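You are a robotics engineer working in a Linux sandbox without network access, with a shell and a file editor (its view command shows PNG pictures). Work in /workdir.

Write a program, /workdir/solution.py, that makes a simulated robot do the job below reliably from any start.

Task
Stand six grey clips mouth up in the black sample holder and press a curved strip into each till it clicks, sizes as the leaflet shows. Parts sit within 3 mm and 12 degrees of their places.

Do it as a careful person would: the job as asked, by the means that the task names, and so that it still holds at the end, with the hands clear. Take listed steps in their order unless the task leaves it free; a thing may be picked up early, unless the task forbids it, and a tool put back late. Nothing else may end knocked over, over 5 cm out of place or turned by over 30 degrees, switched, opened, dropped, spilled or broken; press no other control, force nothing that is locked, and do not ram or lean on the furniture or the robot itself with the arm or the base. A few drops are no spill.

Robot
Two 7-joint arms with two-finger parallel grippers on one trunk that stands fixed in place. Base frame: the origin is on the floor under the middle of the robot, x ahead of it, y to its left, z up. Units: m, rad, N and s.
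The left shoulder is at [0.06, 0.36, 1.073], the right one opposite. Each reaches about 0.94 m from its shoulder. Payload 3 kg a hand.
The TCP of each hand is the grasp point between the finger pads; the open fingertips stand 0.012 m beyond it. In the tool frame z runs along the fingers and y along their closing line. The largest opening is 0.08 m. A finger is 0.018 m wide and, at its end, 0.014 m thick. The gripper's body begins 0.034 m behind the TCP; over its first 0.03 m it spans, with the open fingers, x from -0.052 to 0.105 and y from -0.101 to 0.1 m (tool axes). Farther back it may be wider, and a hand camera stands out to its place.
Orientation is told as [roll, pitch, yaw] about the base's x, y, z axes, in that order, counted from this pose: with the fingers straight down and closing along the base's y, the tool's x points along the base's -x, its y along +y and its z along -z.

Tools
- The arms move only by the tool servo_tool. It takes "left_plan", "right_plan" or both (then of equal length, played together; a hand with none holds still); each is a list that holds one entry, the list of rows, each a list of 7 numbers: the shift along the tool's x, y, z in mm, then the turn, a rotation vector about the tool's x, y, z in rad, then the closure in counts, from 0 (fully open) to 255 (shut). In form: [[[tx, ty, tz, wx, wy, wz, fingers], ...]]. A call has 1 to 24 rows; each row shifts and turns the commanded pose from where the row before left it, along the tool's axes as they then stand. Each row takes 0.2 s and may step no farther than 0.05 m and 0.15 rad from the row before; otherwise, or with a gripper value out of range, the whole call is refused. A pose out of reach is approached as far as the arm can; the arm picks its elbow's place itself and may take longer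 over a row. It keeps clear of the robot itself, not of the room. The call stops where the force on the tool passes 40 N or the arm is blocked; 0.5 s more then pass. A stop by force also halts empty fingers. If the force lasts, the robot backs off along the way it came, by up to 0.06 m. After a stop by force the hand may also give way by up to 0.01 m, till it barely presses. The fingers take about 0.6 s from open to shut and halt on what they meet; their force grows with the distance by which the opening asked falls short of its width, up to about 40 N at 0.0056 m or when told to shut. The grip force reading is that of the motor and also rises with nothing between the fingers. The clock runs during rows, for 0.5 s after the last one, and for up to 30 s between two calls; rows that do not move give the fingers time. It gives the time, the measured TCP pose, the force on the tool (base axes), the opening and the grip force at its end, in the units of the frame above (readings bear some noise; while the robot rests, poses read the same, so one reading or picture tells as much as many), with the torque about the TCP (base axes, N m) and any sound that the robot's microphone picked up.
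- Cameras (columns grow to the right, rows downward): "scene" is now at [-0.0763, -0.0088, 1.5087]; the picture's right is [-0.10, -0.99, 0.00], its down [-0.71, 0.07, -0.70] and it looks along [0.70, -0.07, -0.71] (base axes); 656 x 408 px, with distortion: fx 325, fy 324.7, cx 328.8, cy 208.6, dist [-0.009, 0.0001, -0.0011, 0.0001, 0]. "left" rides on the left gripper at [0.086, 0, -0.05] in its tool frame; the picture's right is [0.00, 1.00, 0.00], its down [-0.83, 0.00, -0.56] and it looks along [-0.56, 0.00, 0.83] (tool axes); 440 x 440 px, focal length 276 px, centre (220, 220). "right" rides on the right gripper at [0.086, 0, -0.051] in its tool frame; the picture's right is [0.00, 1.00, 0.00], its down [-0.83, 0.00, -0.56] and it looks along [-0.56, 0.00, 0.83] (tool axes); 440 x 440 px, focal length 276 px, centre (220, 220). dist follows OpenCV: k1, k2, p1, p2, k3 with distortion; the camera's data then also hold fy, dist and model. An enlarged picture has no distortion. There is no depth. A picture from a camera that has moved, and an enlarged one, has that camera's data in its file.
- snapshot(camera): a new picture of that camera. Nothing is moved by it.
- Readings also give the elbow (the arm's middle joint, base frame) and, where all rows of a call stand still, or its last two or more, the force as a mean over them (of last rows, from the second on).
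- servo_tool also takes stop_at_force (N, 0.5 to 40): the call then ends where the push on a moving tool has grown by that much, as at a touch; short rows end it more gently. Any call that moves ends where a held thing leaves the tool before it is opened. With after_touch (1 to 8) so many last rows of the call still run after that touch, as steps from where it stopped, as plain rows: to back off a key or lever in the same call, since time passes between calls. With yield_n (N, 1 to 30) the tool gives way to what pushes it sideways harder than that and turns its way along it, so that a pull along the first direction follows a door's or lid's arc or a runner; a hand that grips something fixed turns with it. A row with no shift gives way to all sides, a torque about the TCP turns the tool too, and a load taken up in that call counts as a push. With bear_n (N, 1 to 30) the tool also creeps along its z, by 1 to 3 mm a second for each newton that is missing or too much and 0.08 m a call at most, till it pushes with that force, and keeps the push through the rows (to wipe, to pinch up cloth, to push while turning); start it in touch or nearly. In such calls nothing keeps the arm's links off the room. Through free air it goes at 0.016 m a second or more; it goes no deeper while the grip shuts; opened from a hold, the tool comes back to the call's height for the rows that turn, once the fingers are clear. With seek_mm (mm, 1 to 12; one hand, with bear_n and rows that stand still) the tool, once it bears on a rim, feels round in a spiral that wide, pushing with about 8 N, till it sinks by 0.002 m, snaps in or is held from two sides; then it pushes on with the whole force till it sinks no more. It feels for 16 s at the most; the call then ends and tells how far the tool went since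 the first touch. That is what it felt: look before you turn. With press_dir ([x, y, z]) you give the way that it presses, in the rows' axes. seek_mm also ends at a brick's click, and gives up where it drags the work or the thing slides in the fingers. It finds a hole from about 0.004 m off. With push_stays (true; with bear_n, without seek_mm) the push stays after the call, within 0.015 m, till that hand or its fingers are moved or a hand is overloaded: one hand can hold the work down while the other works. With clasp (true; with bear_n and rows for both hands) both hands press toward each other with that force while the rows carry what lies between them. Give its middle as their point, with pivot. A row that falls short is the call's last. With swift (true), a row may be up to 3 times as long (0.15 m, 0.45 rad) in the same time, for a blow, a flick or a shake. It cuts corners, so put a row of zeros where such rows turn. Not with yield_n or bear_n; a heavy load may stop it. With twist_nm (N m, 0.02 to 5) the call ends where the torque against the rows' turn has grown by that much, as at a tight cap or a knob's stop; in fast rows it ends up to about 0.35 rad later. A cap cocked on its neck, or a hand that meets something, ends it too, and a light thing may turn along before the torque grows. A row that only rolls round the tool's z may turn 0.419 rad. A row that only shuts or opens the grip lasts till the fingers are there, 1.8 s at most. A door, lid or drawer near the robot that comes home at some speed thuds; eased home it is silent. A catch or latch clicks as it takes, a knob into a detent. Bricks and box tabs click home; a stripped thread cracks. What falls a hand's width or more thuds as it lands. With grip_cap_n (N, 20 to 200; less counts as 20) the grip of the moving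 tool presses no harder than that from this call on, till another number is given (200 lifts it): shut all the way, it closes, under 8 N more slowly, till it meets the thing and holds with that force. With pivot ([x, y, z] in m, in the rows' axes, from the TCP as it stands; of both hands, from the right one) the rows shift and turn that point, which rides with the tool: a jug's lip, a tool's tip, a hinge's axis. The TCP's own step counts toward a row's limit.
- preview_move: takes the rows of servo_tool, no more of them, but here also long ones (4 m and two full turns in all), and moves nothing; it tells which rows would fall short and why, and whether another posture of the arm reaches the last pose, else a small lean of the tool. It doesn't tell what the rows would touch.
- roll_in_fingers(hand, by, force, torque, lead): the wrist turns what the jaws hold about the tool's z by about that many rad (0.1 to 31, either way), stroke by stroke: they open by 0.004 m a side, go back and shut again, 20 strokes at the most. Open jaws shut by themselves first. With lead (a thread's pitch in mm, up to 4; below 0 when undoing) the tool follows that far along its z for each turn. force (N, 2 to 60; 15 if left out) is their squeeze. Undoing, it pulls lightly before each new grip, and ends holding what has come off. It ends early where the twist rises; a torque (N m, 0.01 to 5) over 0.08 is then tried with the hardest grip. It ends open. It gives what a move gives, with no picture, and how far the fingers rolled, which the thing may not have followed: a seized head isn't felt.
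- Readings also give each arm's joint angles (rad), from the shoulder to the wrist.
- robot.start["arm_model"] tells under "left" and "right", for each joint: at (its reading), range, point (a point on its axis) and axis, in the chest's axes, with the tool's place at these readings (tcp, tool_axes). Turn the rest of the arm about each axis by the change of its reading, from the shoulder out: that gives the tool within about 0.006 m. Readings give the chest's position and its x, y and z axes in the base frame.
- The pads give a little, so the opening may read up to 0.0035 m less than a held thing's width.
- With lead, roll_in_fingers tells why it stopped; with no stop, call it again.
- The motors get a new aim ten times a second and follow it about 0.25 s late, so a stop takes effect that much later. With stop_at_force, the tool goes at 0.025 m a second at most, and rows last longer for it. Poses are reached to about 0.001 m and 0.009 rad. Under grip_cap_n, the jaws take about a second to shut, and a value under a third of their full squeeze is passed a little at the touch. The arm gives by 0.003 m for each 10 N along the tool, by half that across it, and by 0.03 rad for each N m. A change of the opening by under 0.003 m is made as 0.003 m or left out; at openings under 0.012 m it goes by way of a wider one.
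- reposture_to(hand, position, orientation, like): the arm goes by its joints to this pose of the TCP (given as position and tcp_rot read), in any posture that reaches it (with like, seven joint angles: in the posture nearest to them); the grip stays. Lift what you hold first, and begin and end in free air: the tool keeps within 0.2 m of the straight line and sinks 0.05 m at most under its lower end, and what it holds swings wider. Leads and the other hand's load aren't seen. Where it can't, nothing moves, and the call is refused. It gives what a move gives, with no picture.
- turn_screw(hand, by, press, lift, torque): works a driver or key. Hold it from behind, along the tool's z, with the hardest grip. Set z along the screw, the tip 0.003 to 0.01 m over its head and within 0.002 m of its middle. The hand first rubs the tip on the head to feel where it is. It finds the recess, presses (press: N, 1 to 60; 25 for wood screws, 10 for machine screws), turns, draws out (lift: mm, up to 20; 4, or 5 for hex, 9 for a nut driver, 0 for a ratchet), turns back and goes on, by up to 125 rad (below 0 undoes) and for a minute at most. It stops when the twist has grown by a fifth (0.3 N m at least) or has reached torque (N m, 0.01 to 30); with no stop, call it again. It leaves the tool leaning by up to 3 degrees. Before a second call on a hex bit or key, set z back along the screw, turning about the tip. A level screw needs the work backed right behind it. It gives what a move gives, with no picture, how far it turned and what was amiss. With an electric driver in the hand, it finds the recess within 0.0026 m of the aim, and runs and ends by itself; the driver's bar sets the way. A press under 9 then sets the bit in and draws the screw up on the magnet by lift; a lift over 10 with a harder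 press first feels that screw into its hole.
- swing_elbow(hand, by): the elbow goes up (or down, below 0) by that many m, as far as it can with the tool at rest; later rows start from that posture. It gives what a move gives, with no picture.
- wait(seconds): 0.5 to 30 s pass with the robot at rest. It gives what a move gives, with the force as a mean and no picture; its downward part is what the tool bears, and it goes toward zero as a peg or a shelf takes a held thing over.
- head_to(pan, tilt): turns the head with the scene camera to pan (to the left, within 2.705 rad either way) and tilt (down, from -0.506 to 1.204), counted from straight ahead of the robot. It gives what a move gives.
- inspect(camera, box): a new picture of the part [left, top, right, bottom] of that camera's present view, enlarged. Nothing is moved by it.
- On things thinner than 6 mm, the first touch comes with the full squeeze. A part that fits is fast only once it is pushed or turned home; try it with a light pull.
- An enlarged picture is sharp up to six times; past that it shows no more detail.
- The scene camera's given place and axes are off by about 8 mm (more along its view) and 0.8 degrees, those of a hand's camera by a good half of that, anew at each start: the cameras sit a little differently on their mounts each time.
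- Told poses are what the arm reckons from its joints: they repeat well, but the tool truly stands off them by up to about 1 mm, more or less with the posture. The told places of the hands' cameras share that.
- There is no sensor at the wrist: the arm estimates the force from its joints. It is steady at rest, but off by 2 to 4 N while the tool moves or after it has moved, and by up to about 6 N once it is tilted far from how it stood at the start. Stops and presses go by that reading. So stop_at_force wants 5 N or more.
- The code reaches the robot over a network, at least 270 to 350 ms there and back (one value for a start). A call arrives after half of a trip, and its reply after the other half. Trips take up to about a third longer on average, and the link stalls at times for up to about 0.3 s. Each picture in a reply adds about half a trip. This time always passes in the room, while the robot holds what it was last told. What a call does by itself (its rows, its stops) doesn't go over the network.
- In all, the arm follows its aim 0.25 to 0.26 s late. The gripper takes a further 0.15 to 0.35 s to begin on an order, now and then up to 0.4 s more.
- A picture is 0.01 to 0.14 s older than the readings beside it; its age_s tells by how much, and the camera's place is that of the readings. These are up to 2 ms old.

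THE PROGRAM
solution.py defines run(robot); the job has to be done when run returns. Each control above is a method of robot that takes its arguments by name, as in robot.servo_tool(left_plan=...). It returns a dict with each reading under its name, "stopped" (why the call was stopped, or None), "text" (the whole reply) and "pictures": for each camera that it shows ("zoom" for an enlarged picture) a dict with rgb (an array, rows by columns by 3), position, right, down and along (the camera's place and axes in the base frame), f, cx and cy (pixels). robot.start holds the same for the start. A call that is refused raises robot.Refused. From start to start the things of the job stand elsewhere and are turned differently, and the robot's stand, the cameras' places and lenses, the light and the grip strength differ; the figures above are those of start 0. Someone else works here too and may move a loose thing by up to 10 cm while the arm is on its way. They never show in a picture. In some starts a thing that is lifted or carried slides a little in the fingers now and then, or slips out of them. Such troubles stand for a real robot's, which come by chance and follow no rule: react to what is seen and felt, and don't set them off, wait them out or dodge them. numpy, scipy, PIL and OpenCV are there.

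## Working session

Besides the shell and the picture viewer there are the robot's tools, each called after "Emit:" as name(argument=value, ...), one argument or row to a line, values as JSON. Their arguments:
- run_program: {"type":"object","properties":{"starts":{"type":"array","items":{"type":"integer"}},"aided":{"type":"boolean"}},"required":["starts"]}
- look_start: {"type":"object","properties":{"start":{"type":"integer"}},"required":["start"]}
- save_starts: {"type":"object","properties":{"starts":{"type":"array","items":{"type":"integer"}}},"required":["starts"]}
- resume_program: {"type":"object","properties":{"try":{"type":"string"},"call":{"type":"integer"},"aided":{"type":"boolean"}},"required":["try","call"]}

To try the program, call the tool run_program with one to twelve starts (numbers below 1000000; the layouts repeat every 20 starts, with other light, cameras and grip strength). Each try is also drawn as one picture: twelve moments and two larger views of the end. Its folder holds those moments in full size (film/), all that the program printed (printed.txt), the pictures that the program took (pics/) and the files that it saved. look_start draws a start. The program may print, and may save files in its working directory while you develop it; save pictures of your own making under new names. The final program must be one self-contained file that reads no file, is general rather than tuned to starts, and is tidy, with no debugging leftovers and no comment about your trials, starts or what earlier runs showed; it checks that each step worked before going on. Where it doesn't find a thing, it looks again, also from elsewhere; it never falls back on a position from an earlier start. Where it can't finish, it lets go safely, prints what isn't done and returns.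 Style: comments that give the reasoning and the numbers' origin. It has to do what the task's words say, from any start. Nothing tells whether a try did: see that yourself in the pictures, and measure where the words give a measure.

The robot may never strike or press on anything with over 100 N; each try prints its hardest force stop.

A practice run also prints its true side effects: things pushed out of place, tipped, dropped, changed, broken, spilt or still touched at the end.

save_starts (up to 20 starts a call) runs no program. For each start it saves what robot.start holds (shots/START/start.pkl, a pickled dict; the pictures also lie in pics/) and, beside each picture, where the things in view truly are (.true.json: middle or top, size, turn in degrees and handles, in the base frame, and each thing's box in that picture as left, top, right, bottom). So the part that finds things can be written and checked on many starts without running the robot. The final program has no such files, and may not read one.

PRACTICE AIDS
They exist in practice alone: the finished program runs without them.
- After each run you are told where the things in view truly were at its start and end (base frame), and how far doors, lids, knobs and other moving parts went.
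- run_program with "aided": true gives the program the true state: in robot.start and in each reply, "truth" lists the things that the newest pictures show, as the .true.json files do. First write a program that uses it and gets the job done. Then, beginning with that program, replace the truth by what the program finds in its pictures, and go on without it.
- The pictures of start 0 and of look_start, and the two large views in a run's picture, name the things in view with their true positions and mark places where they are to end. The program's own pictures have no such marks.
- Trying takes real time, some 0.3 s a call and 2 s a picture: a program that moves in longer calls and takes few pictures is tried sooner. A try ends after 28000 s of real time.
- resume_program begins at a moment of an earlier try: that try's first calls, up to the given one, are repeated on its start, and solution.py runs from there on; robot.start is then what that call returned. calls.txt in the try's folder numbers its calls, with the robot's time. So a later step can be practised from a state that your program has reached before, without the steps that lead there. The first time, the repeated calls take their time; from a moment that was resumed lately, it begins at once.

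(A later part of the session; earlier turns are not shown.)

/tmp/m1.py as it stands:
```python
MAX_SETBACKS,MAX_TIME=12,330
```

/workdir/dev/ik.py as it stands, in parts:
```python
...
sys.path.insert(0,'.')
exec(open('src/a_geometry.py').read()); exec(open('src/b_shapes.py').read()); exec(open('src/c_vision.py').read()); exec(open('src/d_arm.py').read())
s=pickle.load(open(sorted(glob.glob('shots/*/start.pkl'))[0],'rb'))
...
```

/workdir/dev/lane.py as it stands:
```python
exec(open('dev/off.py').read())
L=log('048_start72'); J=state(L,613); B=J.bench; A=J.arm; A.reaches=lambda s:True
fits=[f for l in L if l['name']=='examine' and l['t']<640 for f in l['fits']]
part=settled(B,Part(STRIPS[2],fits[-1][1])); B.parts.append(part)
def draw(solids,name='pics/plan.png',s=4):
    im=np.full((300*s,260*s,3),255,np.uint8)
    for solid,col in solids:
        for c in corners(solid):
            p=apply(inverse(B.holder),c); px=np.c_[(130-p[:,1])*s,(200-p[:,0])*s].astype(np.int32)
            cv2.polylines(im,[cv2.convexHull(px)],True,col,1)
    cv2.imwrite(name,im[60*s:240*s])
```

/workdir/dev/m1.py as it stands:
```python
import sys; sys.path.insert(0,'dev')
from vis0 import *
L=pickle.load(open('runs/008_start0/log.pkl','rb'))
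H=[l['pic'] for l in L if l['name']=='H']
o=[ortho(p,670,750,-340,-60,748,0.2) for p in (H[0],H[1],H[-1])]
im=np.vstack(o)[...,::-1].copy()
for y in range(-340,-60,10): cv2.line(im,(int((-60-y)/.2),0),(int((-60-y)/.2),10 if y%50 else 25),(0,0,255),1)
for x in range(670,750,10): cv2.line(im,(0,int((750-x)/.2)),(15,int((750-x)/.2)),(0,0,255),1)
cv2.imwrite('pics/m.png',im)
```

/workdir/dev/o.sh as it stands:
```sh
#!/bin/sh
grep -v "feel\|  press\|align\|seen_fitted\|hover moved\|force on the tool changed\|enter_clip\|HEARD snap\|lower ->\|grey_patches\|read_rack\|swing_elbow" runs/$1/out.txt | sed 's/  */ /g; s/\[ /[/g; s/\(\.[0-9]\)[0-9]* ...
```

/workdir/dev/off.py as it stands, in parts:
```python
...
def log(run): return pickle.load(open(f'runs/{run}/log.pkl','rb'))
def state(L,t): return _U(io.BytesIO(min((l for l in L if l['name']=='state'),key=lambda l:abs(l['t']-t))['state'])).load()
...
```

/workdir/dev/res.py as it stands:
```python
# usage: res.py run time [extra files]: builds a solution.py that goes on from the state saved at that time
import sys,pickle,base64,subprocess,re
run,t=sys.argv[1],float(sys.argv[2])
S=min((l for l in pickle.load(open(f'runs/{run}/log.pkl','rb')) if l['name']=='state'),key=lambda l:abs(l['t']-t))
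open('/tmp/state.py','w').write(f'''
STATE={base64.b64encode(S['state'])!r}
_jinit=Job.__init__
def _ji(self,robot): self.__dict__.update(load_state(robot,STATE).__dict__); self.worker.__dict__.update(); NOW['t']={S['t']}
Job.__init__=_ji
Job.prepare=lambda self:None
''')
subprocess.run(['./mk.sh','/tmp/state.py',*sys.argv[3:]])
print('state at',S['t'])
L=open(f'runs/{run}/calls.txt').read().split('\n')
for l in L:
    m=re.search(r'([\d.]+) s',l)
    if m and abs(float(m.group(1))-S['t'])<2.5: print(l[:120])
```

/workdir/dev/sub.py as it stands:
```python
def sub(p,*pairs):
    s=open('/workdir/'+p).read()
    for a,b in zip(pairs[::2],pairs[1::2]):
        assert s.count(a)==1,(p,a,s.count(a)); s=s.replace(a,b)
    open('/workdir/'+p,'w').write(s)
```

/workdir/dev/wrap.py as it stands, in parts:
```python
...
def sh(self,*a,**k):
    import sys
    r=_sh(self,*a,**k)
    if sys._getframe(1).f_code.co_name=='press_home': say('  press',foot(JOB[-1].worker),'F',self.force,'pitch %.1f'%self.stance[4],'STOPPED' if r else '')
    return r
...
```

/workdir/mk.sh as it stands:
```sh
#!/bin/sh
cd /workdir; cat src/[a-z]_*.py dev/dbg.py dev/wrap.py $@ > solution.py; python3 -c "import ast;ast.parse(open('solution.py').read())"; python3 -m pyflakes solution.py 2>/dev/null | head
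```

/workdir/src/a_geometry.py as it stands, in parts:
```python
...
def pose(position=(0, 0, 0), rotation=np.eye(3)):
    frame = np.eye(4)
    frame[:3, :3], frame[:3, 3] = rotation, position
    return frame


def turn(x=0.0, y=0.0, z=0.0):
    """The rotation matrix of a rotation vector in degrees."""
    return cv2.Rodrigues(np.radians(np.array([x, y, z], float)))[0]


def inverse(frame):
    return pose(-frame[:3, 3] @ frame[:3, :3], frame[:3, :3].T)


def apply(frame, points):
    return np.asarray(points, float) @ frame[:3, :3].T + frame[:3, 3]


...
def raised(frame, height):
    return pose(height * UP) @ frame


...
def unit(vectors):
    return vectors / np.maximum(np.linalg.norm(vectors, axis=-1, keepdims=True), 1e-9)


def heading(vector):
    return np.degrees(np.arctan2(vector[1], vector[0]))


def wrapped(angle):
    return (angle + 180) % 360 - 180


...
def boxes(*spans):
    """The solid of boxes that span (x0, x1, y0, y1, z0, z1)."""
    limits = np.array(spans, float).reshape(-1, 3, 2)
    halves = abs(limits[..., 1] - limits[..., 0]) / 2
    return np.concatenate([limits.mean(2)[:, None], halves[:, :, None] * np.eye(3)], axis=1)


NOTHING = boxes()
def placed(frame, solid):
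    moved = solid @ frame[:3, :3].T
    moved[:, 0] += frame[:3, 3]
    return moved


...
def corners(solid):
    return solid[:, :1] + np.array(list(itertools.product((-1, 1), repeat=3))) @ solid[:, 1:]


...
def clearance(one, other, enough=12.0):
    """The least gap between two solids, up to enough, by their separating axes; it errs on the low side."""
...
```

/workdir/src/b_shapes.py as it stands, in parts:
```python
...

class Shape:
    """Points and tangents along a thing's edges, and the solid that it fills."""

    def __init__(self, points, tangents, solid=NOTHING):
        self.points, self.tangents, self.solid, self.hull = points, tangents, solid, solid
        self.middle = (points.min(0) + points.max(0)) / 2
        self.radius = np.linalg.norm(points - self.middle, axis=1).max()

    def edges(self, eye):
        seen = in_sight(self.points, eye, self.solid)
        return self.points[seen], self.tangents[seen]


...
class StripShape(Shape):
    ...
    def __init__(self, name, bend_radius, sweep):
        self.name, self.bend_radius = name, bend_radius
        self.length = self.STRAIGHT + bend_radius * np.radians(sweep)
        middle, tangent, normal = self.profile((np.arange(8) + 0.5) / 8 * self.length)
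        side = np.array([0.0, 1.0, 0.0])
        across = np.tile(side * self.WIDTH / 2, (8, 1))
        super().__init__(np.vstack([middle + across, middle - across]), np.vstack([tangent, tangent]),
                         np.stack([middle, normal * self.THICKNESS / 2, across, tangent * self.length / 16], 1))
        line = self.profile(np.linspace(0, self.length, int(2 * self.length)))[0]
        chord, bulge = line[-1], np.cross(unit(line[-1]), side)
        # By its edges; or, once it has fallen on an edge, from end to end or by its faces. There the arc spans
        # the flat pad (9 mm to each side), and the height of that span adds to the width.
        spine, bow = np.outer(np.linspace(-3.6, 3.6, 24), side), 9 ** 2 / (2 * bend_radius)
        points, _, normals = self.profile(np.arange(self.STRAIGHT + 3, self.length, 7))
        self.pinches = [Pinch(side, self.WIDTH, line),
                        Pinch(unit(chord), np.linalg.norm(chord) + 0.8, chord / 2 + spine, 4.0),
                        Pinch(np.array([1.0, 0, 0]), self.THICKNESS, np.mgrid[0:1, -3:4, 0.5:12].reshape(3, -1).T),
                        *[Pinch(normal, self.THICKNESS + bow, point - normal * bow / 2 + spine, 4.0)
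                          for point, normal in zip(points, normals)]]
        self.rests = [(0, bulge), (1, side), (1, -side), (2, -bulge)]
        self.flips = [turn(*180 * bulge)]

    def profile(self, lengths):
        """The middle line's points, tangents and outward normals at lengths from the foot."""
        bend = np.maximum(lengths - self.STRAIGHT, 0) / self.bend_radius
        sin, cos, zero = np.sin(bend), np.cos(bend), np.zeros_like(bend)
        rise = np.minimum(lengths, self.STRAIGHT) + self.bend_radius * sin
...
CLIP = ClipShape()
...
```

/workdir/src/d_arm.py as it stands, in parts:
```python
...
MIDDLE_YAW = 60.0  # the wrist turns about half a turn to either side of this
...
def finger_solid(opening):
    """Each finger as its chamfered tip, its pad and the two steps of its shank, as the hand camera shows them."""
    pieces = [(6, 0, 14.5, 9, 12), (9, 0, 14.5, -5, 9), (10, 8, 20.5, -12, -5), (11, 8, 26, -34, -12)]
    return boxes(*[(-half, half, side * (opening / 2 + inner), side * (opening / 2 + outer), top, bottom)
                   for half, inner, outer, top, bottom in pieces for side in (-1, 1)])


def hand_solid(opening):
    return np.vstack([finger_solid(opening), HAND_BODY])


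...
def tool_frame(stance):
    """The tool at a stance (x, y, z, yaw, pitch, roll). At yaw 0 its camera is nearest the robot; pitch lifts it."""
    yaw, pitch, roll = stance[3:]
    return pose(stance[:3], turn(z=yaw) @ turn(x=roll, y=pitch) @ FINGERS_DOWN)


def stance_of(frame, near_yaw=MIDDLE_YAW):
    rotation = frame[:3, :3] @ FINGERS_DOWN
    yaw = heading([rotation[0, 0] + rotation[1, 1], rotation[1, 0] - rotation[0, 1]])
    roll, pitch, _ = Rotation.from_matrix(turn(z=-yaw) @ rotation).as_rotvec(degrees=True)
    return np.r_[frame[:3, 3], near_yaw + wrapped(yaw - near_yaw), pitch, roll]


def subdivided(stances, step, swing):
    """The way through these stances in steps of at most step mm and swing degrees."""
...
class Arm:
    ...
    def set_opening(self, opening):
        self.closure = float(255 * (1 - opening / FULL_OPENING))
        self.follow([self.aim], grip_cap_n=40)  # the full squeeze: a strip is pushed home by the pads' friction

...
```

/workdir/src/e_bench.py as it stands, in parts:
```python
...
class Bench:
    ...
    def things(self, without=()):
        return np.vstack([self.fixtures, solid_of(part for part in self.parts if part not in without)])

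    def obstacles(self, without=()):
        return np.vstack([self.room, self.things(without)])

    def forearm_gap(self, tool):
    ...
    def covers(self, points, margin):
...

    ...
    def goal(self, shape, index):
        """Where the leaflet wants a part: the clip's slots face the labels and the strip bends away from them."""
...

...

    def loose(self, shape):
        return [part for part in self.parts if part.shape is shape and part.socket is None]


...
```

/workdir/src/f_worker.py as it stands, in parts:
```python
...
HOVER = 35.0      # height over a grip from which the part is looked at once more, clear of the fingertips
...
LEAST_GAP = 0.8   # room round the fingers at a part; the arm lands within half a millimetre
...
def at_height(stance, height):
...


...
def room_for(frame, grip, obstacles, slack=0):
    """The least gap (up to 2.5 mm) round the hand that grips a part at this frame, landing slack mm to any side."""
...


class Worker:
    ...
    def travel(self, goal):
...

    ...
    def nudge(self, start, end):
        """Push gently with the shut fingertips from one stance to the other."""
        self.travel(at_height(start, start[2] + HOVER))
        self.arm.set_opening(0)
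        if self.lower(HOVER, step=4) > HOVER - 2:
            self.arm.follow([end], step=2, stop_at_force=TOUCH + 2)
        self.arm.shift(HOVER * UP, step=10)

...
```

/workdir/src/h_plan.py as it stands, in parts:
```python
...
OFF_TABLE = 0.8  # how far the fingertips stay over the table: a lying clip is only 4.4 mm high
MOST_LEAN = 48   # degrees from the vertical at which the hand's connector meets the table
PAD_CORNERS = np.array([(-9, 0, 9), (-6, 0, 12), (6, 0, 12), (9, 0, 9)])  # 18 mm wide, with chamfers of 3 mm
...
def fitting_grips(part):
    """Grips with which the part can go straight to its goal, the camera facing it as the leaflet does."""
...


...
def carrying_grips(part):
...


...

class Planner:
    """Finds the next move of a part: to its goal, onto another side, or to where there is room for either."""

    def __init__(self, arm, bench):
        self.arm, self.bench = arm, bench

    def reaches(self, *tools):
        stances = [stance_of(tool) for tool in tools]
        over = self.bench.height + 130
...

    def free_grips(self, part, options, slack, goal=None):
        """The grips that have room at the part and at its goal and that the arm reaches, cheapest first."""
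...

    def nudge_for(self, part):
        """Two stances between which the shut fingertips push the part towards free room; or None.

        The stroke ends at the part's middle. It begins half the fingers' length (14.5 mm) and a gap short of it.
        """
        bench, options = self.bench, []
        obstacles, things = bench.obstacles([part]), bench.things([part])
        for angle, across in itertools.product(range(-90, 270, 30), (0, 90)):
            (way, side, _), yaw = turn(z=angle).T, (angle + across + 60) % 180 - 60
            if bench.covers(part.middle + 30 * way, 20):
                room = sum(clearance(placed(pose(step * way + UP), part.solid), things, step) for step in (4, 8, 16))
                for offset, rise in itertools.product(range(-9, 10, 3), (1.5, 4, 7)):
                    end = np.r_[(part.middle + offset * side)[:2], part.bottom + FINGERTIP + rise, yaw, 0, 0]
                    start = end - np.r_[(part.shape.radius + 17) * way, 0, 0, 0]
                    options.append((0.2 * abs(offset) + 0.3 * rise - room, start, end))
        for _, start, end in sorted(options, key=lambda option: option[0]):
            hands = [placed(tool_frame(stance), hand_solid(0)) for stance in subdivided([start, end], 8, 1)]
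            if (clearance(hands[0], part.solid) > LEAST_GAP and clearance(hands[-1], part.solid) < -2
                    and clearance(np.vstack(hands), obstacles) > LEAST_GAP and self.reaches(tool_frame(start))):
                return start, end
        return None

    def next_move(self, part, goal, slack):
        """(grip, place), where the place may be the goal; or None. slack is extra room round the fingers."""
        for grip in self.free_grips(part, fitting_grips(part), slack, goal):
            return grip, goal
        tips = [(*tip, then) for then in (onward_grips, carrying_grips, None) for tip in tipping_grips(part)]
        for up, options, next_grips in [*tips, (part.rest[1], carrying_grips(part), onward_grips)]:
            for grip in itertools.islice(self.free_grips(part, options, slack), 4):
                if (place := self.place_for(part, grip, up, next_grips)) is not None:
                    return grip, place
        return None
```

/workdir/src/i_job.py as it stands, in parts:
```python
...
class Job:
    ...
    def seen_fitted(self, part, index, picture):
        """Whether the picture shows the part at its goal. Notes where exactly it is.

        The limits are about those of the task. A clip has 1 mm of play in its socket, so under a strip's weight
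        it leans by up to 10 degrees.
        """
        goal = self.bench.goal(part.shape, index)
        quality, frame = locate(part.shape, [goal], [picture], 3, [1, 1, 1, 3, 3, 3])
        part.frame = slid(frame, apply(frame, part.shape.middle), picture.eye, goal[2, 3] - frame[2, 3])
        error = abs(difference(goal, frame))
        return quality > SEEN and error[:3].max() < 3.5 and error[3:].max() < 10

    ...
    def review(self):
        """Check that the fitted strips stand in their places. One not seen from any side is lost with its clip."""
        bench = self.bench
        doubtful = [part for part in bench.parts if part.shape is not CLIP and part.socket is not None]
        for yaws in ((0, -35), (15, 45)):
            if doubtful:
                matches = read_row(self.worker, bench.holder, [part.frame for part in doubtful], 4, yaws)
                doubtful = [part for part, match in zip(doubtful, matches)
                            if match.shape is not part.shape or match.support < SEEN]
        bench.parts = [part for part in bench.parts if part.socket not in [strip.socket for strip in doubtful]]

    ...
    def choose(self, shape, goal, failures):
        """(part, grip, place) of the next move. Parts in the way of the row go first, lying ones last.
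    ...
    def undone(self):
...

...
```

View /workdir/pics/plan.png

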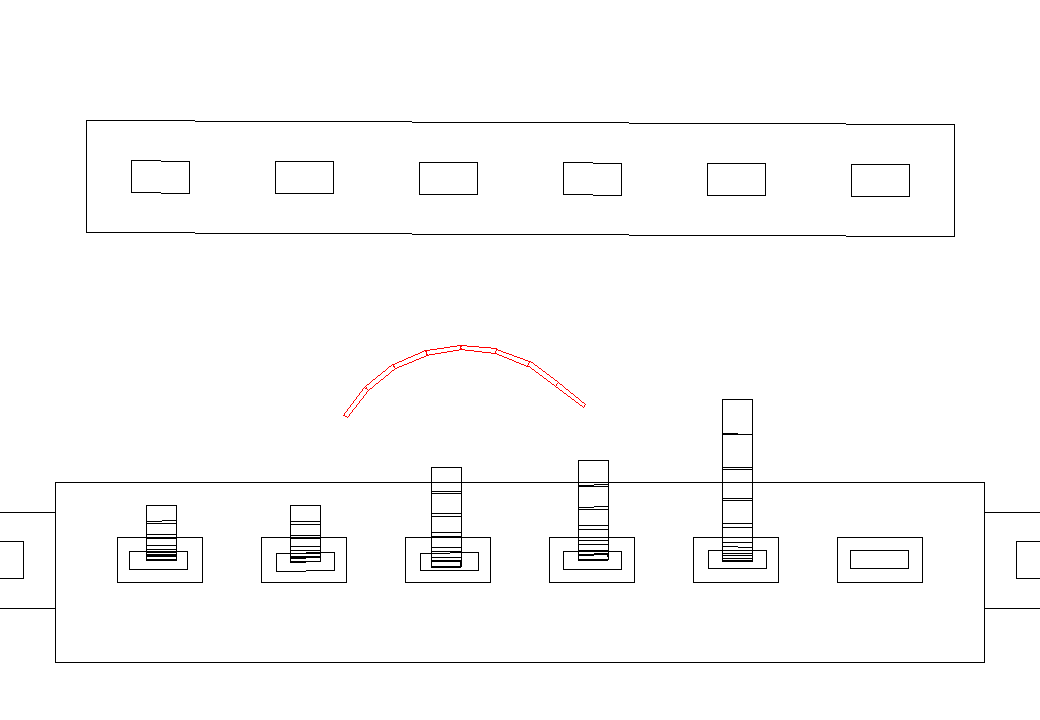

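```bash
cd /workdir; python3 - <<'EOF'
s=open('src/h_plan.py').read()
a=s.index('    def nudge_for'); b=s.index('    def next_move')
s=s[:a]+'''    def nudge_for(self, part):
        """Two stances between which the shut fingertips push the part to where it is easier to grip; or None."""
        bench, options = self.bench, []
        obstacles, grips = bench.obstacles([part]), [grip for _, grip in carrying_grips(part)[::12]]
        for angle in range(0, 360, 30):
            moved = pose(NUDGE * turn(z=angle)[:, 0]) @ part.frame
            solid = placed(raised(moved, 1), part.shape.hull)
            if bench.covers(apply(moved, part.shape.middle), 30) and clearance(solid, obstacles) > -1:
                room = np.mean([max(room_for(moved, grip, obstacles), -6) for grip in grips] or [0])
                options += [(cost - 10 * room, start, end) for cost, start, end in strokes(part, angle)]
        for _, start, end in sorted(options, key=lambda option: option[0]):
            way = [at_height(start, start[2] + HOVER), start, end, at_height(end, end[2] + HOVER)]
            first, last = (placed(tool_frame(stance), hand_solid(0)) for stance in (start, end))
            if (clearance(first, part.solid) > LEAST_GAP and clearance(last, part.solid) < -2
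                    and all(clearance(placed(tool_frame(stance), hand_solid(0)), obstacles) > LEAST_GAP
                            for stance in subdivided(way, 8, 1)) and self.reaches(tool_frame(start))):
                return start, end
        return None

'''+s[b:]
s=s.replace('''class Planner:''','''def strokes(part, angle):
    """(cost, start, end) of pushes with this heading. Low ones through the middle with an upright hand are best.

    The shut fingertips are 18 by 29 mm. They start 4 mm short of the first point of the part in their track.
    """
    way, side, _ = turn(z=angle).T
    points = apply(part.frame, part.shape.points) - part.middle
    for (across, length, width), offset in itertools.product(((0, 9, 14.5), (90, 14.5, 9)), range(-30, 31, 3)):
        if len(met := points[abs(points @ side - offset) < width - 2]):
            tip, yaw = part.middle + offset * side + ((met @ way).min() - length - 4) * way, (angle + across + 60) % 180
            for rise, pitch in itertools.product((1.5, 4, 7), (0, 30, -30)):
                pads = apply(tool_frame([0, 0, 0, yaw - 60, pitch, 0]), PAD_CORNERS)
                start = np.r_[(tip - pads.mean(0))[:2], part.bottom + rise - pads[:, 2].min(), yaw - 60, pitch, 0]
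                yield 0.2 * abs(offset) + 0.3 * rise + 0.1 * abs(pitch), start, start + np.r_[(4 + NUDGE) * way, 0, 0, 0]


class Planner:''')
s=s.replace('''MOST_LEAN = 48 ''','''NUDGE = 14.0     # how far a part is pushed out of a corner: a finger's thickness
MOST_LEAN = 48 ''')
open('src/h_plan.py','w').write(s)
EOF
cat > /tmp/e.py <<'EOF'
from sub import sub
sub('src/f_worker.py','''        self.travel(at_height(start, start[2] + HOVER))
        self.arm.set_opening(0)
''','''        self.arm.set_opening(0)
        self.travel(at_height(start, start[2] + HOVER))
''')
sub('src/h_plan.py','''        if len(met := points[abs(points @ side - offset) < width - 2]):
            tip, yaw = part.middle + offset * side + ((met @ way).min() - length - 4) * way, (angle + across + 60) % 180
            for rise, pitch in itertools.product((1.5, 4, 7), (0, 30, -30)):
                pads = apply(tool_frame([0, 0, 0, yaw - 60, pitch, 0]), PAD_CORNERS)
                start = np.r_[(tip - pads.mean(0))[:2], part.bottom + rise - pads[:, 2].min(), yaw - 60, pitch, 0]
                yield 0.2 * abs(offset) + 0.3 * rise + 0.1 * abs(pitch), start, start + np.r_[(4 + NUDGE) * way, 0, 0, 0]
''','''        if len(met := points[abs(points @ side - offset) < width - 2]):
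            tip = part.middle + offset * side + ((met @ way).min() - length - 4) * way
            yaw = (angle + across + 60) % 180 - 60
            for rise, pitch in itertools.product((1.5, 4, 7), (0, 30, -30)):
                pads = apply(tool_frame([0, 0, 0, yaw, pitch, 0]), PAD_CORNERS)
                start = np.r_[(tip - pads.mean(0))[:2], part.bottom + rise - pads[:, 2].min(), yaw, pitch, 0]
                cost = 0.2 * abs(offset) + 0.3 * rise + 0.1 * abs(pitch)
                yield cost, start, start + np.r_[(4 + NUDGE) * way, 0, 0, 0]
''')
EOF
cd dev; PYTHONPATH=. python3 /tmp/e.py; cd ..
cat > /tmp/t.py <<'EOF'
exec(open('dev/lane.py').read())
t0=time.time(); r=J.planner.nudge_for(part); print(r,time.time()-t0)
if r:
    print([apply(inverse(B.holder),s[:3]) for s in r])
    draw([(B.things([part]),(0,0,0)),(part.solid,(0,0,255))]+[(placed(tool_frame(s),finger_solid(0)[:2]),c) for s,c in zip(r,((0,160,0),(255,0,0)))])
    part.frame=pose(NUDGE*unit((r[1]-r[0])[:3]))@part.frame
    m=J.planner.next_move(part,B.goal(part.shape,5),0); print(m and (m[0].pinch.width,stance_of(part.frame@m[0].tool),stance_of(m[1]@m[0].tool)))
EOF
python3 /tmp/t.py; python3 dev/mc.py 20 v
```

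```text
None 3.848273754119873
0 {'move': 20} 0.3s each
1 {'nudge': 1, 'move': 19} 0.5s each
2 {'move': 19, 'nudge': 1} 0.7s each
   3 31 57 1 142
3 {'move': 18, 'NONE': 1, 'move-blocked': 1} 0.7s each
4 {'move': 20} 0.6s each
   5 62 16 1 -115
5 {'move': 17, 'nudge': 2, 'NONE': 1} 0.9s each
{'move': 113, 'nudge': 4, 'NONE': 2, 'move-blocked': 1}
```

```bash
cd /workdir; python3 - <<'EOF'
s=open('src/h_plan.py').read()
a=s.index('def strokes'); b=s.index('class Planner')
s=s[:a]+'''def strokes(part, angle):
    """(cost, start, end) of pushes with this heading. Low ones through the middle with an upright hand are best.

    The shut fingertips are 18 by 29 mm. They start 4 mm short of the first point of the part in their track.
    """
    way, side, _ = turn(z=angle).T
    points = apply(part.frame, part.shape.points) - part.middle
    for across, offset in itertools.product(range(0, 360, 90), range(-30, 31, 3)):
        length, width = (14.5, 9) if across % 180 else (9, 14.5)
        if len(met := points[abs(points @ side - offset) < width - 2]):
            tip = part.middle + offset * side + ((met @ way).min() - length - 4) * way
            yaw = MIDDLE_YAW + wrapped(angle + across - MIDDLE_YAW)
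            for rise, pitch in itertools.product((1.5, 4, 7), (0, 20, 40)):
                pads = apply(tool_frame([0, 0, 0, yaw, pitch, 0]), PAD_CORNERS)
                start = np.r_[(tip - pads.mean(0))[:2], part.bottom + rise - pads[:, 2].min(), yaw, pitch, 0]
                cost = 0.2 * abs(offset) + 0.3 * rise + 0.1 * pitch + 0.01 * abs(yaw)
                yield cost, start, start + np.r_[(4 + NUDGE) * way, 0, 0, 0]


'''+s[b:]
open('src/h_plan.py','w').write(s)
EOF
python3 /tmp/t.py; python3 dev/mc.py 20 v
```

```text
(array([ 611.06, -130.84,  757.36,    0.  ,   20.  ,    0.  ]), array([ 611.06, -112.84,  757.36,    0.  ,   20.  ,    0.  ])) 2.686703681945801
[array([ 49.74, -31.18,   9.33]), array([ 49.78, -13.18,   9.33])]
(1.2, array([608.38, -90.59, 754.75,  52.57,  15.  ,   0.  ]), array([ 492.92, -326.17,  754.75,   30.15,   15.  ,   -0.  ]))
0 {'move': 20} 0.5s each
1 {'nudge': 1, 'move': 19} 0.6s each
2 {'move': 19, 'nudge': 1} 0.7s each
3 {'move': 18, 'nudge': 1, 'move-blocked': 1} 0.6s each
4 {'move': 20} 0.6s each
5 {'move': 17, 'nudge': 3} 1.0s each
{'move': 113, 'nudge': 6, 'move-blocked': 1}
```

```bash
cd /workdir; echo "MAX_SETBACKS,MAX_TIME=5,1100" > /tmp/m1.py; python3 dev/res.py 044_start72 613 /tmp/m1.py >/dev/null; python3 dev/lint.py
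```

```text
unused ['_', 'run']
undefined set()
blank lines before ----||def pose(position=(0, 0, 0), rotat
blank lines before ----||def boxes(*spans):|    """The soli
1765 lines
```

Emit:
resume_program(
  try="044_start72",
  call=444,
)

```text
start 72: the program ran to its end; ended at 1092 s after 348 calls; force stops 0; side effects: none; picture: runs/049_start72/film.png
truly, at the start (base frame, m): upright grey clip middle [0.526, 0.047, 0.747], turned 32.0 degrees; upright grey clip middle [0.616, -0.036, 0.747], turned -66.0 degrees; upright grey clip middle [0.616, -0.144, 0.747], turned -55.0 degrees; upright grey clip middle [0.547, -0.114, 0.755], turned -102.0 degrees; upright grey clip middle [0.602, -0.27, 0.747], turned 31.0 degrees; short sample strip middle [0.662, -0.154, 0.762], turned -90.0 degrees; short sample strip middle [0.662, -0.046, 0.762], turned -90.0 degrees; medium sample strip middle [0.667, -0.19, 0.765], turned -90.0 degrees; medium sample strip middle [0.667, -0.082, 0.765], turned -90.0 degrees; long sample strip middle [0.675, -0.01, 0.768], turned -90.0 degrees; long sample strip middle [0.675, -0.118, 0.768], turned -90.0 degrees; white sample box left lid wing middle [0.56, 0.252, 0.741], turned to 0.0 degrees (shut 90.0, open 0.0); yellow packet middle [0.65, 0.252, 0.75], turned -85.0 degrees; orange packet middle [0.65, 0.34, 0.75], turned -94.0 degrees; white sample box lid middle [0.445, 0.255, 0.741], turned to 0.0 degrees (shut 90.0, open 0.0); white sample box lid flap middle [0.445, 0.159, 0.741], turned to 0.0 degrees (shut 90.0, open 0.0)
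truly, at the end (base frame, m): upright grey clip middle [0.561, -0.19, 0.755], turned -90.0 degrees; upright grey clip middle [0.561, -0.154, 0.755], turned -90.0 degrees; upright grey clip middle [0.56, -0.046, 0.755], turned -90.0 degrees; upright grey clip middle [0.495, -0.096, 0.749], turned 69.0 degrees; upright grey clip middle [0.56, -0.01, 0.755], turned -90.0 degrees; upright grey clip middle [0.561, -0.118, 0.755], turned -90.0 degrees; short sample strip middle [0.566, -0.046, 0.766], turned -90.0 degrees; short sample strip middle [0.566, -0.01, 0.766], turned -90.0 degrees; medium sample strip middle [0.575, -0.118, 0.768], turned -90.0 degrees; medium sample strip middle [0.479, -0.088, 0.748], turned 69.0 degrees; long sample strip middle [0.583, -0.19, 0.77], turned -90.0 degrees; long sample strip middle [0.583, -0.154, 0.77], turned -90.0 degrees; white sample box middle [0.445, 0.462, 0.741], turned -180.0 degrees; white sample box back wall middle [0.445, 0.356, 0.741], turned to -0.0 degrees (shut 90.0, open 0.0); white sample box right side middle [0.319, 0.462, 0.741], turned to 0.0 degrees (shut 90.0, open 0.0); white sample box right back ear middle [0.32, 0.356, 0.741], turned to 0.0 degrees (shut 90.0, open 0.0)
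truly, parts that move: white sample box left lid wing turns from 90 (shut) to 0 (open) degrees: 0 at the start, 0 to 0 on the way, 0 at the end; white sample box lid turns from 90 (shut) to 0 (open) degrees: 0 at the start, 0 to 0 on the way, 0 at the end; white sample box lid flap turns from 90 (shut) to 0 (open) degrees: 0 at the start, 0 to 0 on the way, 0 at the end; white sample box back wall turns from 90 (shut) to 0 (open) degrees: -0 at the start, -0 to -0 on the way, -0 at the end; white sample box right side turns from 90 (shut) to 0 (open) degrees: 0 at the start, 0 to 0 on the way, 0 at the end; white sample box right back ear turns from 90 (shut) to 0 (open) degrees: 0 at the start, 0 to 0 on the way, 0 at the end; white sample box front wall turns from 90 (shut) to 0 (open) degrees: -0 at the start, -0 to -0 on the way, -0 at the end
```

```bash
cd /workdir; dev/o.sh 049_start72 220 | grep -v read_row; grep SHORT runs/049_start72/out.txt
```

```text
 613.2 == STEP long strip 5
 638.7 examine -> [611.2 -98.7 745.0] => long strip at [601.3 -85.8 743.7] up=[0. 1. -0.] yaw=143 q=0.9/233 rival 110 n=2 (2.5s)
 638.7 next_move -> long strip at [601.3 -85.8 743.7] up=[0. 1. -0.] yaw=143 slack 0.0: NONE (1.1s)
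 638.7 nudge_for -> long strip at [601.3 -85.8 743.7] up=[0. 1. -0.] yaw=143 (array([610.9, -131.2, 757.3, 0. , 20. , 0. ]), array([610.9, -113.2, 757.3, 0. , 20. , 0. ])) (2.3s)
 658.3 nudge -> [610.1 -113.8 792. 0. 20. 0. ] (0.0s)
 658.3 SETBACK no long strip is found that the hand can take q 0.7/95 rival 0 n=2
 658.3 == STEP long strip 5
 684.6 examine -> [606.7 -92.1 745.0] => long strip at [598.2 -73.5 743.7] up=[0. 1. -0.] yaw=147 q=0.9/232 rival 128 n=2 (2.5s)
 684.6 next_move -> long strip at [598.2 -73.5 743.7] up=[0. 1. -0.] yaw=147 slack 1.5: NONE (2.7s)
 684.6 next_move -> long strip at [598.2 -73.5 743.7] up=[0. 1. -0.] yaw=147 slack 0: NONE (1.1s)
 684.6 nudge_for -> long strip at [598.2 -73.5 743.7] up=[0. 1. -0.] yaw=147 (array([610.8, -118.6, 757.3, 0. , 20. , 0. ]), array([610.8, -100.6, 757.3, 0. , 20. , 0. ])) (1.9s)
 704.6 nudge -> [609.9 -101.2 791.9 -0.1 19.8 -0.1] (0.0s)
 704.6 SETBACK no long strip is found that the hand can take q 0.7/82 rival 0 n=2
 704.6 == STEP long strip 5
 737.6 examine -> [604.9 -74.8 745.0] => long strip at [596.0 -61.1 743.7] up=[0. 1. -0.] yaw=151 q=0.8/251 rival 129 n=3 (6.1s)
 737.6 next_move -> long strip at [596.0 -61.1 743.7] up=[0. 1. -0.] yaw=151 slack 3.0: w=1.2 pick [606.7 -77.2 754.2 61.2 15. 0. ] to [494.5 -325.2 754.2 30.1 15. -0. ] (1.0s)
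 761.3 pick -> q=0.8 [595.4 -59.7 743.7] w=1.1 dev [0.2 0. -0.4 0. -0.2 0. ]
 761.3 carry long strip tip height 65 legs [3, 1] (0.1s)
 774.9 == STEP long strip 5
 774.9 next_move -> long strip at [493.8 -305.9 743.7] up=[0. 1. 0.] yaw=120 slack 3.0: w=60.3 pick [494.8 -306.6 754.0 -19.5 44. 0. ] to [459.6 -301.1 744.9 -29.8 -46. -0. ] (0.3s)
 787.5 pick -> q=0.9 [496.5 -307.2 743.7] w=59.1 dev [0.6 0. -1.3 0. -0.1 -0. ]
 787.5 carry long strip tip height 15 legs [3, 1] (0.0s)
 801.7 == STEP long strip 5
 801.7 next_move -> long strip at [468.8 -305.9 743.6] up=[-0.7 0. 0.6] yaw=60 slack 3.0: w=7.4 pick [465.0 -312.4 758.0 60.1 41.7 -0. ] to GOAL (0.0s)
 813.5 pick -> q=0.9 [468.0 -308.2 743.6] w=6.7 dev [0.5 0. 0.4 0. 0.0 0. ]
 813.5 carry long strip tip height 37 legs [1] (0.0s)
 820.2 carry long strip tip height 49 legs [3, 1] (0.0s)
 836.3 press_home -> True F=[0.2 0.1 9.9] foot z 1.5 (0.0s)
 860.7 == STEP clip 2
 923.9 examine -> [493.7 -94.6 745.0] => clip at [495.4 -96.2 748.5] up=[-0.9 -0.2 -0.1] yaw=-111 q=0.7/291 rival 200 n=3 (38.2s)
 955.6 examine -> [465.3 -87.5 745.0] => None q=nothing n=3 (35.6s)
1007.1 examine -> [462.6 -86.6 745.0] => None q=nothing n=3 (35.9s)
1043.3 examine -> [469.8 -88.1 745.0] => medium strip at [478.0 -88.5 749.3] up=[-0.2 -0.9 0.1] yaw=103 q=0.9/132 rival 0 n=2 (2.0s)
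1043.3 next_move -> clip at [495.4 -96.2 748.5] up=[-0.9 -0.2 -0.1] yaw=-111 slack 0.0: NONE (2.3s)
1043.3 nudge_for -> clip at [495.4 -96.2 748.5] up=[-0.9 -0.2 -0.1] yaw=-111 None (7.4s)
1043.3 SETBACK no clip is found that the hand can take q 0.7/70 rival 0 n=2
1043.3 == STEP clip 2
1070.6 SETBACK no clip is found that the hand can take q 0.7/70 rival 0 n=2
1070.6 == STEP clip 2
1088.5 SETBACK no clip is found that the hand can take q 0.7/70 rival 0 n=2
1088.5 ABORT setbacks
1088.5 END
```

```bash
cd /workdir; cat dev/show.py | head -30; ls runs/049_start72/film; python3 - <<'EOF'
import pickle
L=pickle.load(open('runs/049_start72/log.pkl','rb'))
print([(l['name'],round(l['t'])) for l in L if 'rgb' in l and 700<l['t']<865 and l['name'] not in('read_row','survey')])
EOF
grep "STOP\|HEARD\|seen_fitted\|read_row" runs/049_start72/out.txt | cut -c1-200 | sed -n 1,40p
```

```text
import sys,pickle,cv2,numpy as np,glob
def mont(z,c):
    z=list(z)
    while len(z)%c: z.append(np.zeros_like(z[0]))
    return np.vstack([np.hstack(z[i:i+c]) for i in range(0,len(z),c)])
cols=int(sys.argv[2]); sel=[s for s in sys.argv[3:] if s[0]!='-']; size=300 if '-s' in sys.argv else 440
ims=[]
for run in sorted(glob.glob(sys.argv[1])):
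  L=pickle.load(open(run+'/log.pkl','rb')); L=[l for l in L if 'rgb' in l]
  for i,l in enumerate(L):
    def ok(s):
        if s[0]=='t' and s[1].isdigit(): a,b=s[1:].split(':'); return float(a)<=l['t']<=float(b)
        return (s==str(i)) or (':' in s and int(s.split(':')[0])<=i<int(s.split(':')[1])) or s==l['name']
    if sel and not any(ok(s) for s in sel): continue
    im=np.clip(l['rgb'][...,::-1]*1.25,0,255).astype(np.uint8).copy()
    if '-n' not in sys.argv:
        for d,c in zip(l['drawn'][::-1],((0,0,255),(0,255,0),(255,0,255),(0,255,255))):
            for u in d: cv2.circle(im,tuple(np.round(u).astype(int)),0,c,-1)
    im=cv2.rotate(im,cv2.ROTATE_180)
    im=cv2.resize(im,(size,size),interpolation=cv2.INTER_AREA) if im.shape[:2]!=(size,size) else im.copy()
    cv2.putText(im,f"s{run.split('start')[-1]} {i} {l['name']} t{l['t']:.0f}{l['text']}",(3,14),0,0.45,(0,255,255),1); ims.append(im)
print(len(ims))
cv2.imwrite('/workdir/pics/m.png',mont(ims[:36 if size==300 else 20],cols))
00_613s.png
01_647s.png
02_681s.png
03_718s.png
04_757s.png
05_798s.png
06_886s.png
07_932s.png
08_982s.png
09_1033s.png
10_1089s.png
11_1092s.png
[('examine', 727), ('examine', 730), ('examine', 738), ('sight', 753), ('sight', 780), ('sight', 808), ('hover', 823), ('<lambda>', 832), ('leave_fitted', 840)]
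 620.0 read_row -> [('m', 0.31), ('s', 0.15), ('m', 0.2), ('s', 0.28), ('s', 0.16), ('s', 0.17)] (3.7s)
 665.3 read_row -> [('s', 0.21), ('s', 0.19), ('s', 0.17), ('m', 0.23), ('s', 0.26), ('s', 0.18)] (4.1s)
 711.6 read_row -> [('s', 0.28), ('s', 0.17), ('m', 0.18), ('m', 0.19), ('s', 0.21), ('s', 0.17)] (4.0s)
 758.7 STOP right [607.  -75.7 754.7] [-0.9 -0.2  1.1]  the force on the tool changed by as much as was asked; the comma
 768.4 STOP right [ 496.1 -325.4  754.8] [-2.  -0.1 -0.2]  the force on the tool changed by as much as was asked; the comma
 784.2 STOP right [ 497.6 -308.7  755.5] [-0.8 -0.4  0. ]  the force on the tool changed by as much as was asked; the comma
 794.1 STOP right [ 458.  -300.2  755.1] [-0.5  0.   1.8]  the force on the tool changed by as much as was asked; the comma
 819.2 STOP right [ 546.1 -189.7  777.7] [0.  0.7 0.7]  the force on the tool changed by as much as was asked; the comma
 823.0 seen_fitted -> True clip 5 q=0.9 [-0.23  0.21  0.    0.35  0.26  0.14] (0.0s)
 832.3 STOP right [ 563.  -190.4  780.4] [0.5 0.5 0.4]  the force on the tool changed by as much as was asked; the comma
 832.3   feel  foot [-0.41  0.01  2.74] roll 1.0 F [0.5 0.5 0.4] STOPPED
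 836.3 HEARD snap
 840.5 seen_fitted -> True long strip 5 q=0.98 [-0.45 -0.4   0.   -0.14  3.66 -0.37] (0.0s)
 849.5 read_row -> [('s', 0.95), ('s', 0.24), ('l', 0.88), ('s', 0.96), ('m', 0.95), ('l', 0.93)] (3.8s)
 860.7 read_row -> [('s', 0.27)] (0.7s)
 868.8 read_row -> [('m', 0.19), ('s', 0.16), ('s', 0.24), ('s', 0.23), ('s', 0.23), ('s', 0.15)] (5.1s)
```

```bash
cd /workdir; python3 dev/show.py runs/049_start72 3 t725:755 -n; python3 - <<'EOF'
import cv2,numpy as np
a=cv2.imread('pics/m.png'); 
f=[cv2.imread(f'runs/049_start72/film/{n}.png') for n in ('04_757s','05_798s')]
print(f[0].shape,a.shape)
f=[cv2.resize(x,(660,int(660*x.shape[0]/x.shape[1]))) for x in f]
cv2.imwrite('pics/m.png',np.vstack([a,np.hstack(f)]))
EOF
```

```text
4
(400, 640, 3) (880, 1320, 3)
```

View /workdir/pics/m.png

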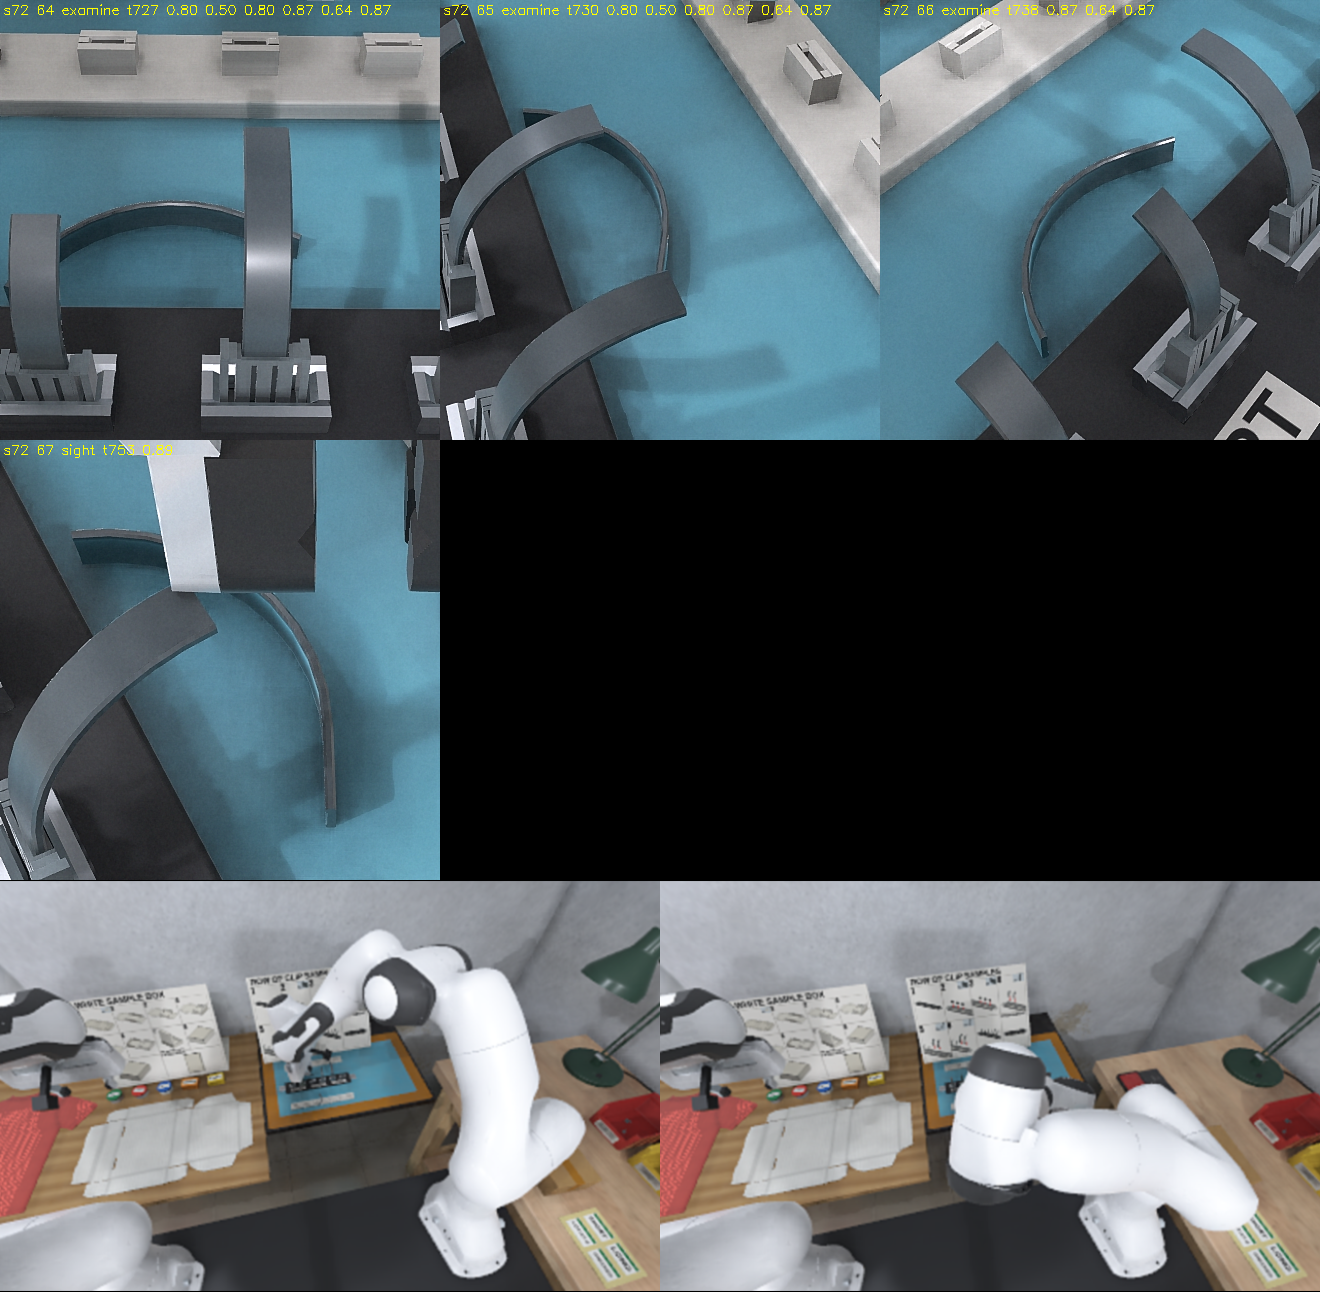

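```bash
cd /workdir; cat > /tmp/e.py <<'EOF'
from sub import sub
sub('src/b_shapes.py','''        self.flips = [turn(*180 * bulge)]
''','''        self.flips = [turn(*180 * bulge)]
        # The room under it, once it is fitted and perhaps leans over with its clip.
        plumb, leaning = (corners(placed(pose(rotation=turn(y=lean)), self.solid)) for lean in (0, CLIP_LEAN))
        self.eaves = boxes(*[(low[0], high[0], low[1], high[1], -10, low[2])
                             for low, high in zip(plumb.min(1), leaning.max(1))])
''',
'''

class Shape:''','''
CLIP_LEAN = 10  # a clip has 1 mm of play in its socket, so a strip's weight can tilt it this far


class Shape:''')
sub('src/e_bench.py','''    def obstacles(self, without=()):
        return np.vstack([self.room, self.things(without)])
''','''    def eaves(self):
        """The room under the fitted strips. What rises from there would pull them out of the holder."""
        return np.vstack([NOTHING, *[placed(self.goal(part.shape, part.socket), part.shape.eaves)
                                     for part in self.fitted_strips()]])

    def obstacles(self, without=()):
        return np.vstack([self.room, self.things(without), self.eaves()])
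''','''    def loose(self, shape):''','''    def fitted_strips(self):
        return [part for part in self.parts if part.shape is not CLIP and part.socket is not None]

    def loose(self, shape):''')
sub('src/i_job.py','''        doubtful = [part for part in bench.parts if part.shape is not CLIP and part.socket is not None]
''','''        doubtful = bench.fitted_strips()
''','''        """Whether the picture shows the part at its goal. Notes where exactly it is.

        The limits are about those of the task. A clip has 1 mm of play in its socket, so under a strip's weight
        it leans by up to 10 degrees.
        """
''','''        """Whether the picture shows the part at its goal, within about the task's limits. Notes where exactly it is."""
''','''error[3:].max() < 10''','''error[3:].max() < CLIP_LEAN''')
sub('src/h_plan.py','''            if bench.covers(apply(moved, part.shape.middle), 30) and clearance(solid, obstacles) > -1:
                room = np.mean([max(room_for(moved, grip, obstacles), -6) for grip in grips] or [0])
''','''            if bench.covers(apply(moved, part.shape.middle), 30) and clearance(solid, bench.things([part])) > -1:
                room = np.mean([max(room_for(moved, grip, obstacles), -6) for grip in grips] or [0])
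                room += clearance(solid, bench.eaves(), LEAST_GAP)
''','''        for grip in self.free_grips(part, fitting_grips(part), slack, goal):
''','''        if clearance(part.solid, self.bench.eaves()) < LEAST_GAP:
            return None
        for grip in self.free_grips(part, fitting_grips(part), slack, goal):
''')
EOF
cd dev; PYTHONPATH=. python3 /tmp/e.py; cd ..; python3 dev/lint.py
cat > /tmp/t.py <<'EOF'
exec(open('dev/lane.py').read())
for n in range(6):
    m=J.planner.next_move(part,B.goal(part.shape,5),0)
    if m: print(m[0].pinch.width,stance_of(part.frame@m[0].tool),stance_of(m[1]@m[0].tool)); break
    t0=time.time(); r=J.planner.nudge_for(part); print(r,time.time()-t0)
    if not r: break
    part.frame=pose(NUDGE*unit((r[1]-r[0])[:3]))@part.frame
# ordinary steps keep their grips?
L=log('044_start99')
for t in [l['t'] for l in L if l['name']=='state'][-6:]:
    J=state(L,t); J.arm.reaches=lambda s:True; B=J.bench; sh,i=J.undone()[0]
    p,g,pl=J.choose(sh,B.goal(sh,i),0); print(sh.name,i,stance_of(p.frame@g.tool),room_for(B.goal(sh,i),g,B.obstacles([p])))
EOF
python3 /tmp/t.py; python3 dev/mc.py 20 v
```

```text
unused ['run', '_']
undefined set()
blank lines before ----||def pose(position=(0, 0, 0), rotat
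blank lines before ----||def boxes(*spans):|    """The soli
1778 lines
None 6.27457594871521
short strip 0 [708.64 -44.82 774.59   0.12  -5.    -0.  ] 2.5
short strip 1 [ 708.87 -152.82  774.6     0.12   -5.     -0.  ] 2.5
medium strip 2 [707.72 -80.83 774.51   0.12  -5.    -0.  ] 2.5
medium strip 3 [ 707.86 -188.83  773.7     0.12    3.     -0.  ] 2.5
long strip 4 [ 707.7  -116.83  773.69    0.12    3.     -0.  ] 2.5
long strip 5 [707.55  -8.83 775.18   0.12   3.    -0.  ] 2.5
0 {'move': 20} 0.3s each
1 {'nudge': 1, 'move': 19} 0.5s each
2 {'move': 19, 'nudge': 1} 0.5s each
3 {'move': 18, 'nudge': 2} 0.6s each
   4 51 -37 1 -164
4 {'move': 18, 'nudge': 1, 'NONE': 1} 0.8s each
   5 65 -42 1 -26
   5 36 -44 1 -151
5 {'move': 14, 'nudge': 4, 'NONE': 2} 1.5s each
{'move': 108, 'nudge': 9, 'NONE': 3}
```

```bash
cd /workdir; cat > /tmp/e.py <<'EOF'
from sub import sub
sub('src/b_shapes.py','''        plumb, leaning = (corners(placed(pose(rotation=turn(y=lean)), self.solid)) for lean in (0, CLIP_LEAN))
        self.eaves = boxes(*[(low[0], high[0], low[1], high[1], -10, low[2])
                             for low, high in zip(plumb.min(1), leaning.max(1))])
''','''        pieces = np.vstack([corners(placed(pose(rotation=turn(y=lean)), self.solid)) for lean in (0, CLIP_LEAN)])
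        self.eaves = boxes(*[(low[0], high[0], low[1], high[1], -10, low[2] + self.THICKNESS)
                             for low, high in zip(pieces.min(1), pieces.max(1))])
''')
sub('src/h_plan.py','(0, 20, 40)','(0, 12, 24, 36)')
EOF
cd dev; PYTHONPATH=. python3 /tmp/e.py; cd ..; python3 /tmp/t.py; python3 dev/mc.py 20 v
```

```text
(array([ 614.74, -123.9 ,  757.43,    0.  ,   24.  ,    0.  ]), array([ 614.74, -105.9 ,  757.43,    0.  ,   24.  ,    0.  ])) 3.2272167205810547
(array([ 611.74, -116.84,  754.93,    0.  ,   24.  ,    0.  ]), array([611.74, -98.84, 754.93,   0.  ,  24.  ,   0.  ])) 2.212120771408081
2.3982248520710057 [613.97 -56.77 753.48 -98.61   0.    -0.  ] [490.24  56.34 753.48   0.15   0.     0.  ]
short strip 0 [708.64 -44.82 774.59   0.12  -5.    -0.  ] 2.5
short strip 1 [ 708.87 -152.82  774.6     0.12   -5.     -0.  ] 2.5
medium strip 2 [707.72 -80.83 774.51   0.12  -5.    -0.  ] 2.5
medium strip 3 [ 707.86 -188.83  773.7     0.12    3.     -0.  ] 2.5
long strip 4 [ 707.7  -116.83  773.69    0.12    3.     -0.  ] 2.5
long strip 5 [706.57  -8.83 774.42   0.12  -5.    -0.  ] 2.5
0 {'move': 20} 0.3s each
1 {'nudge': 1, 'move': 19} 0.5s each
2 {'move': 19, 'nudge': 1} 0.5s each
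3 {'move': 18, 'nudge': 2} 0.6s each
4 {'move': 18, 'nudge': 2} 0.7s each
5 {'move': 14, 'nudge': 6} 1.3s each
{'move': 108, 'nudge': 12}
```

```bash
cd /workdir; echo "MAX_SETBACKS,MAX_TIME=7,1100" > /tmp/m1.py; python3 dev/res.py 044_start72 613 /tmp/m1.py >/dev/null; echo
```

```text
(no output)
```

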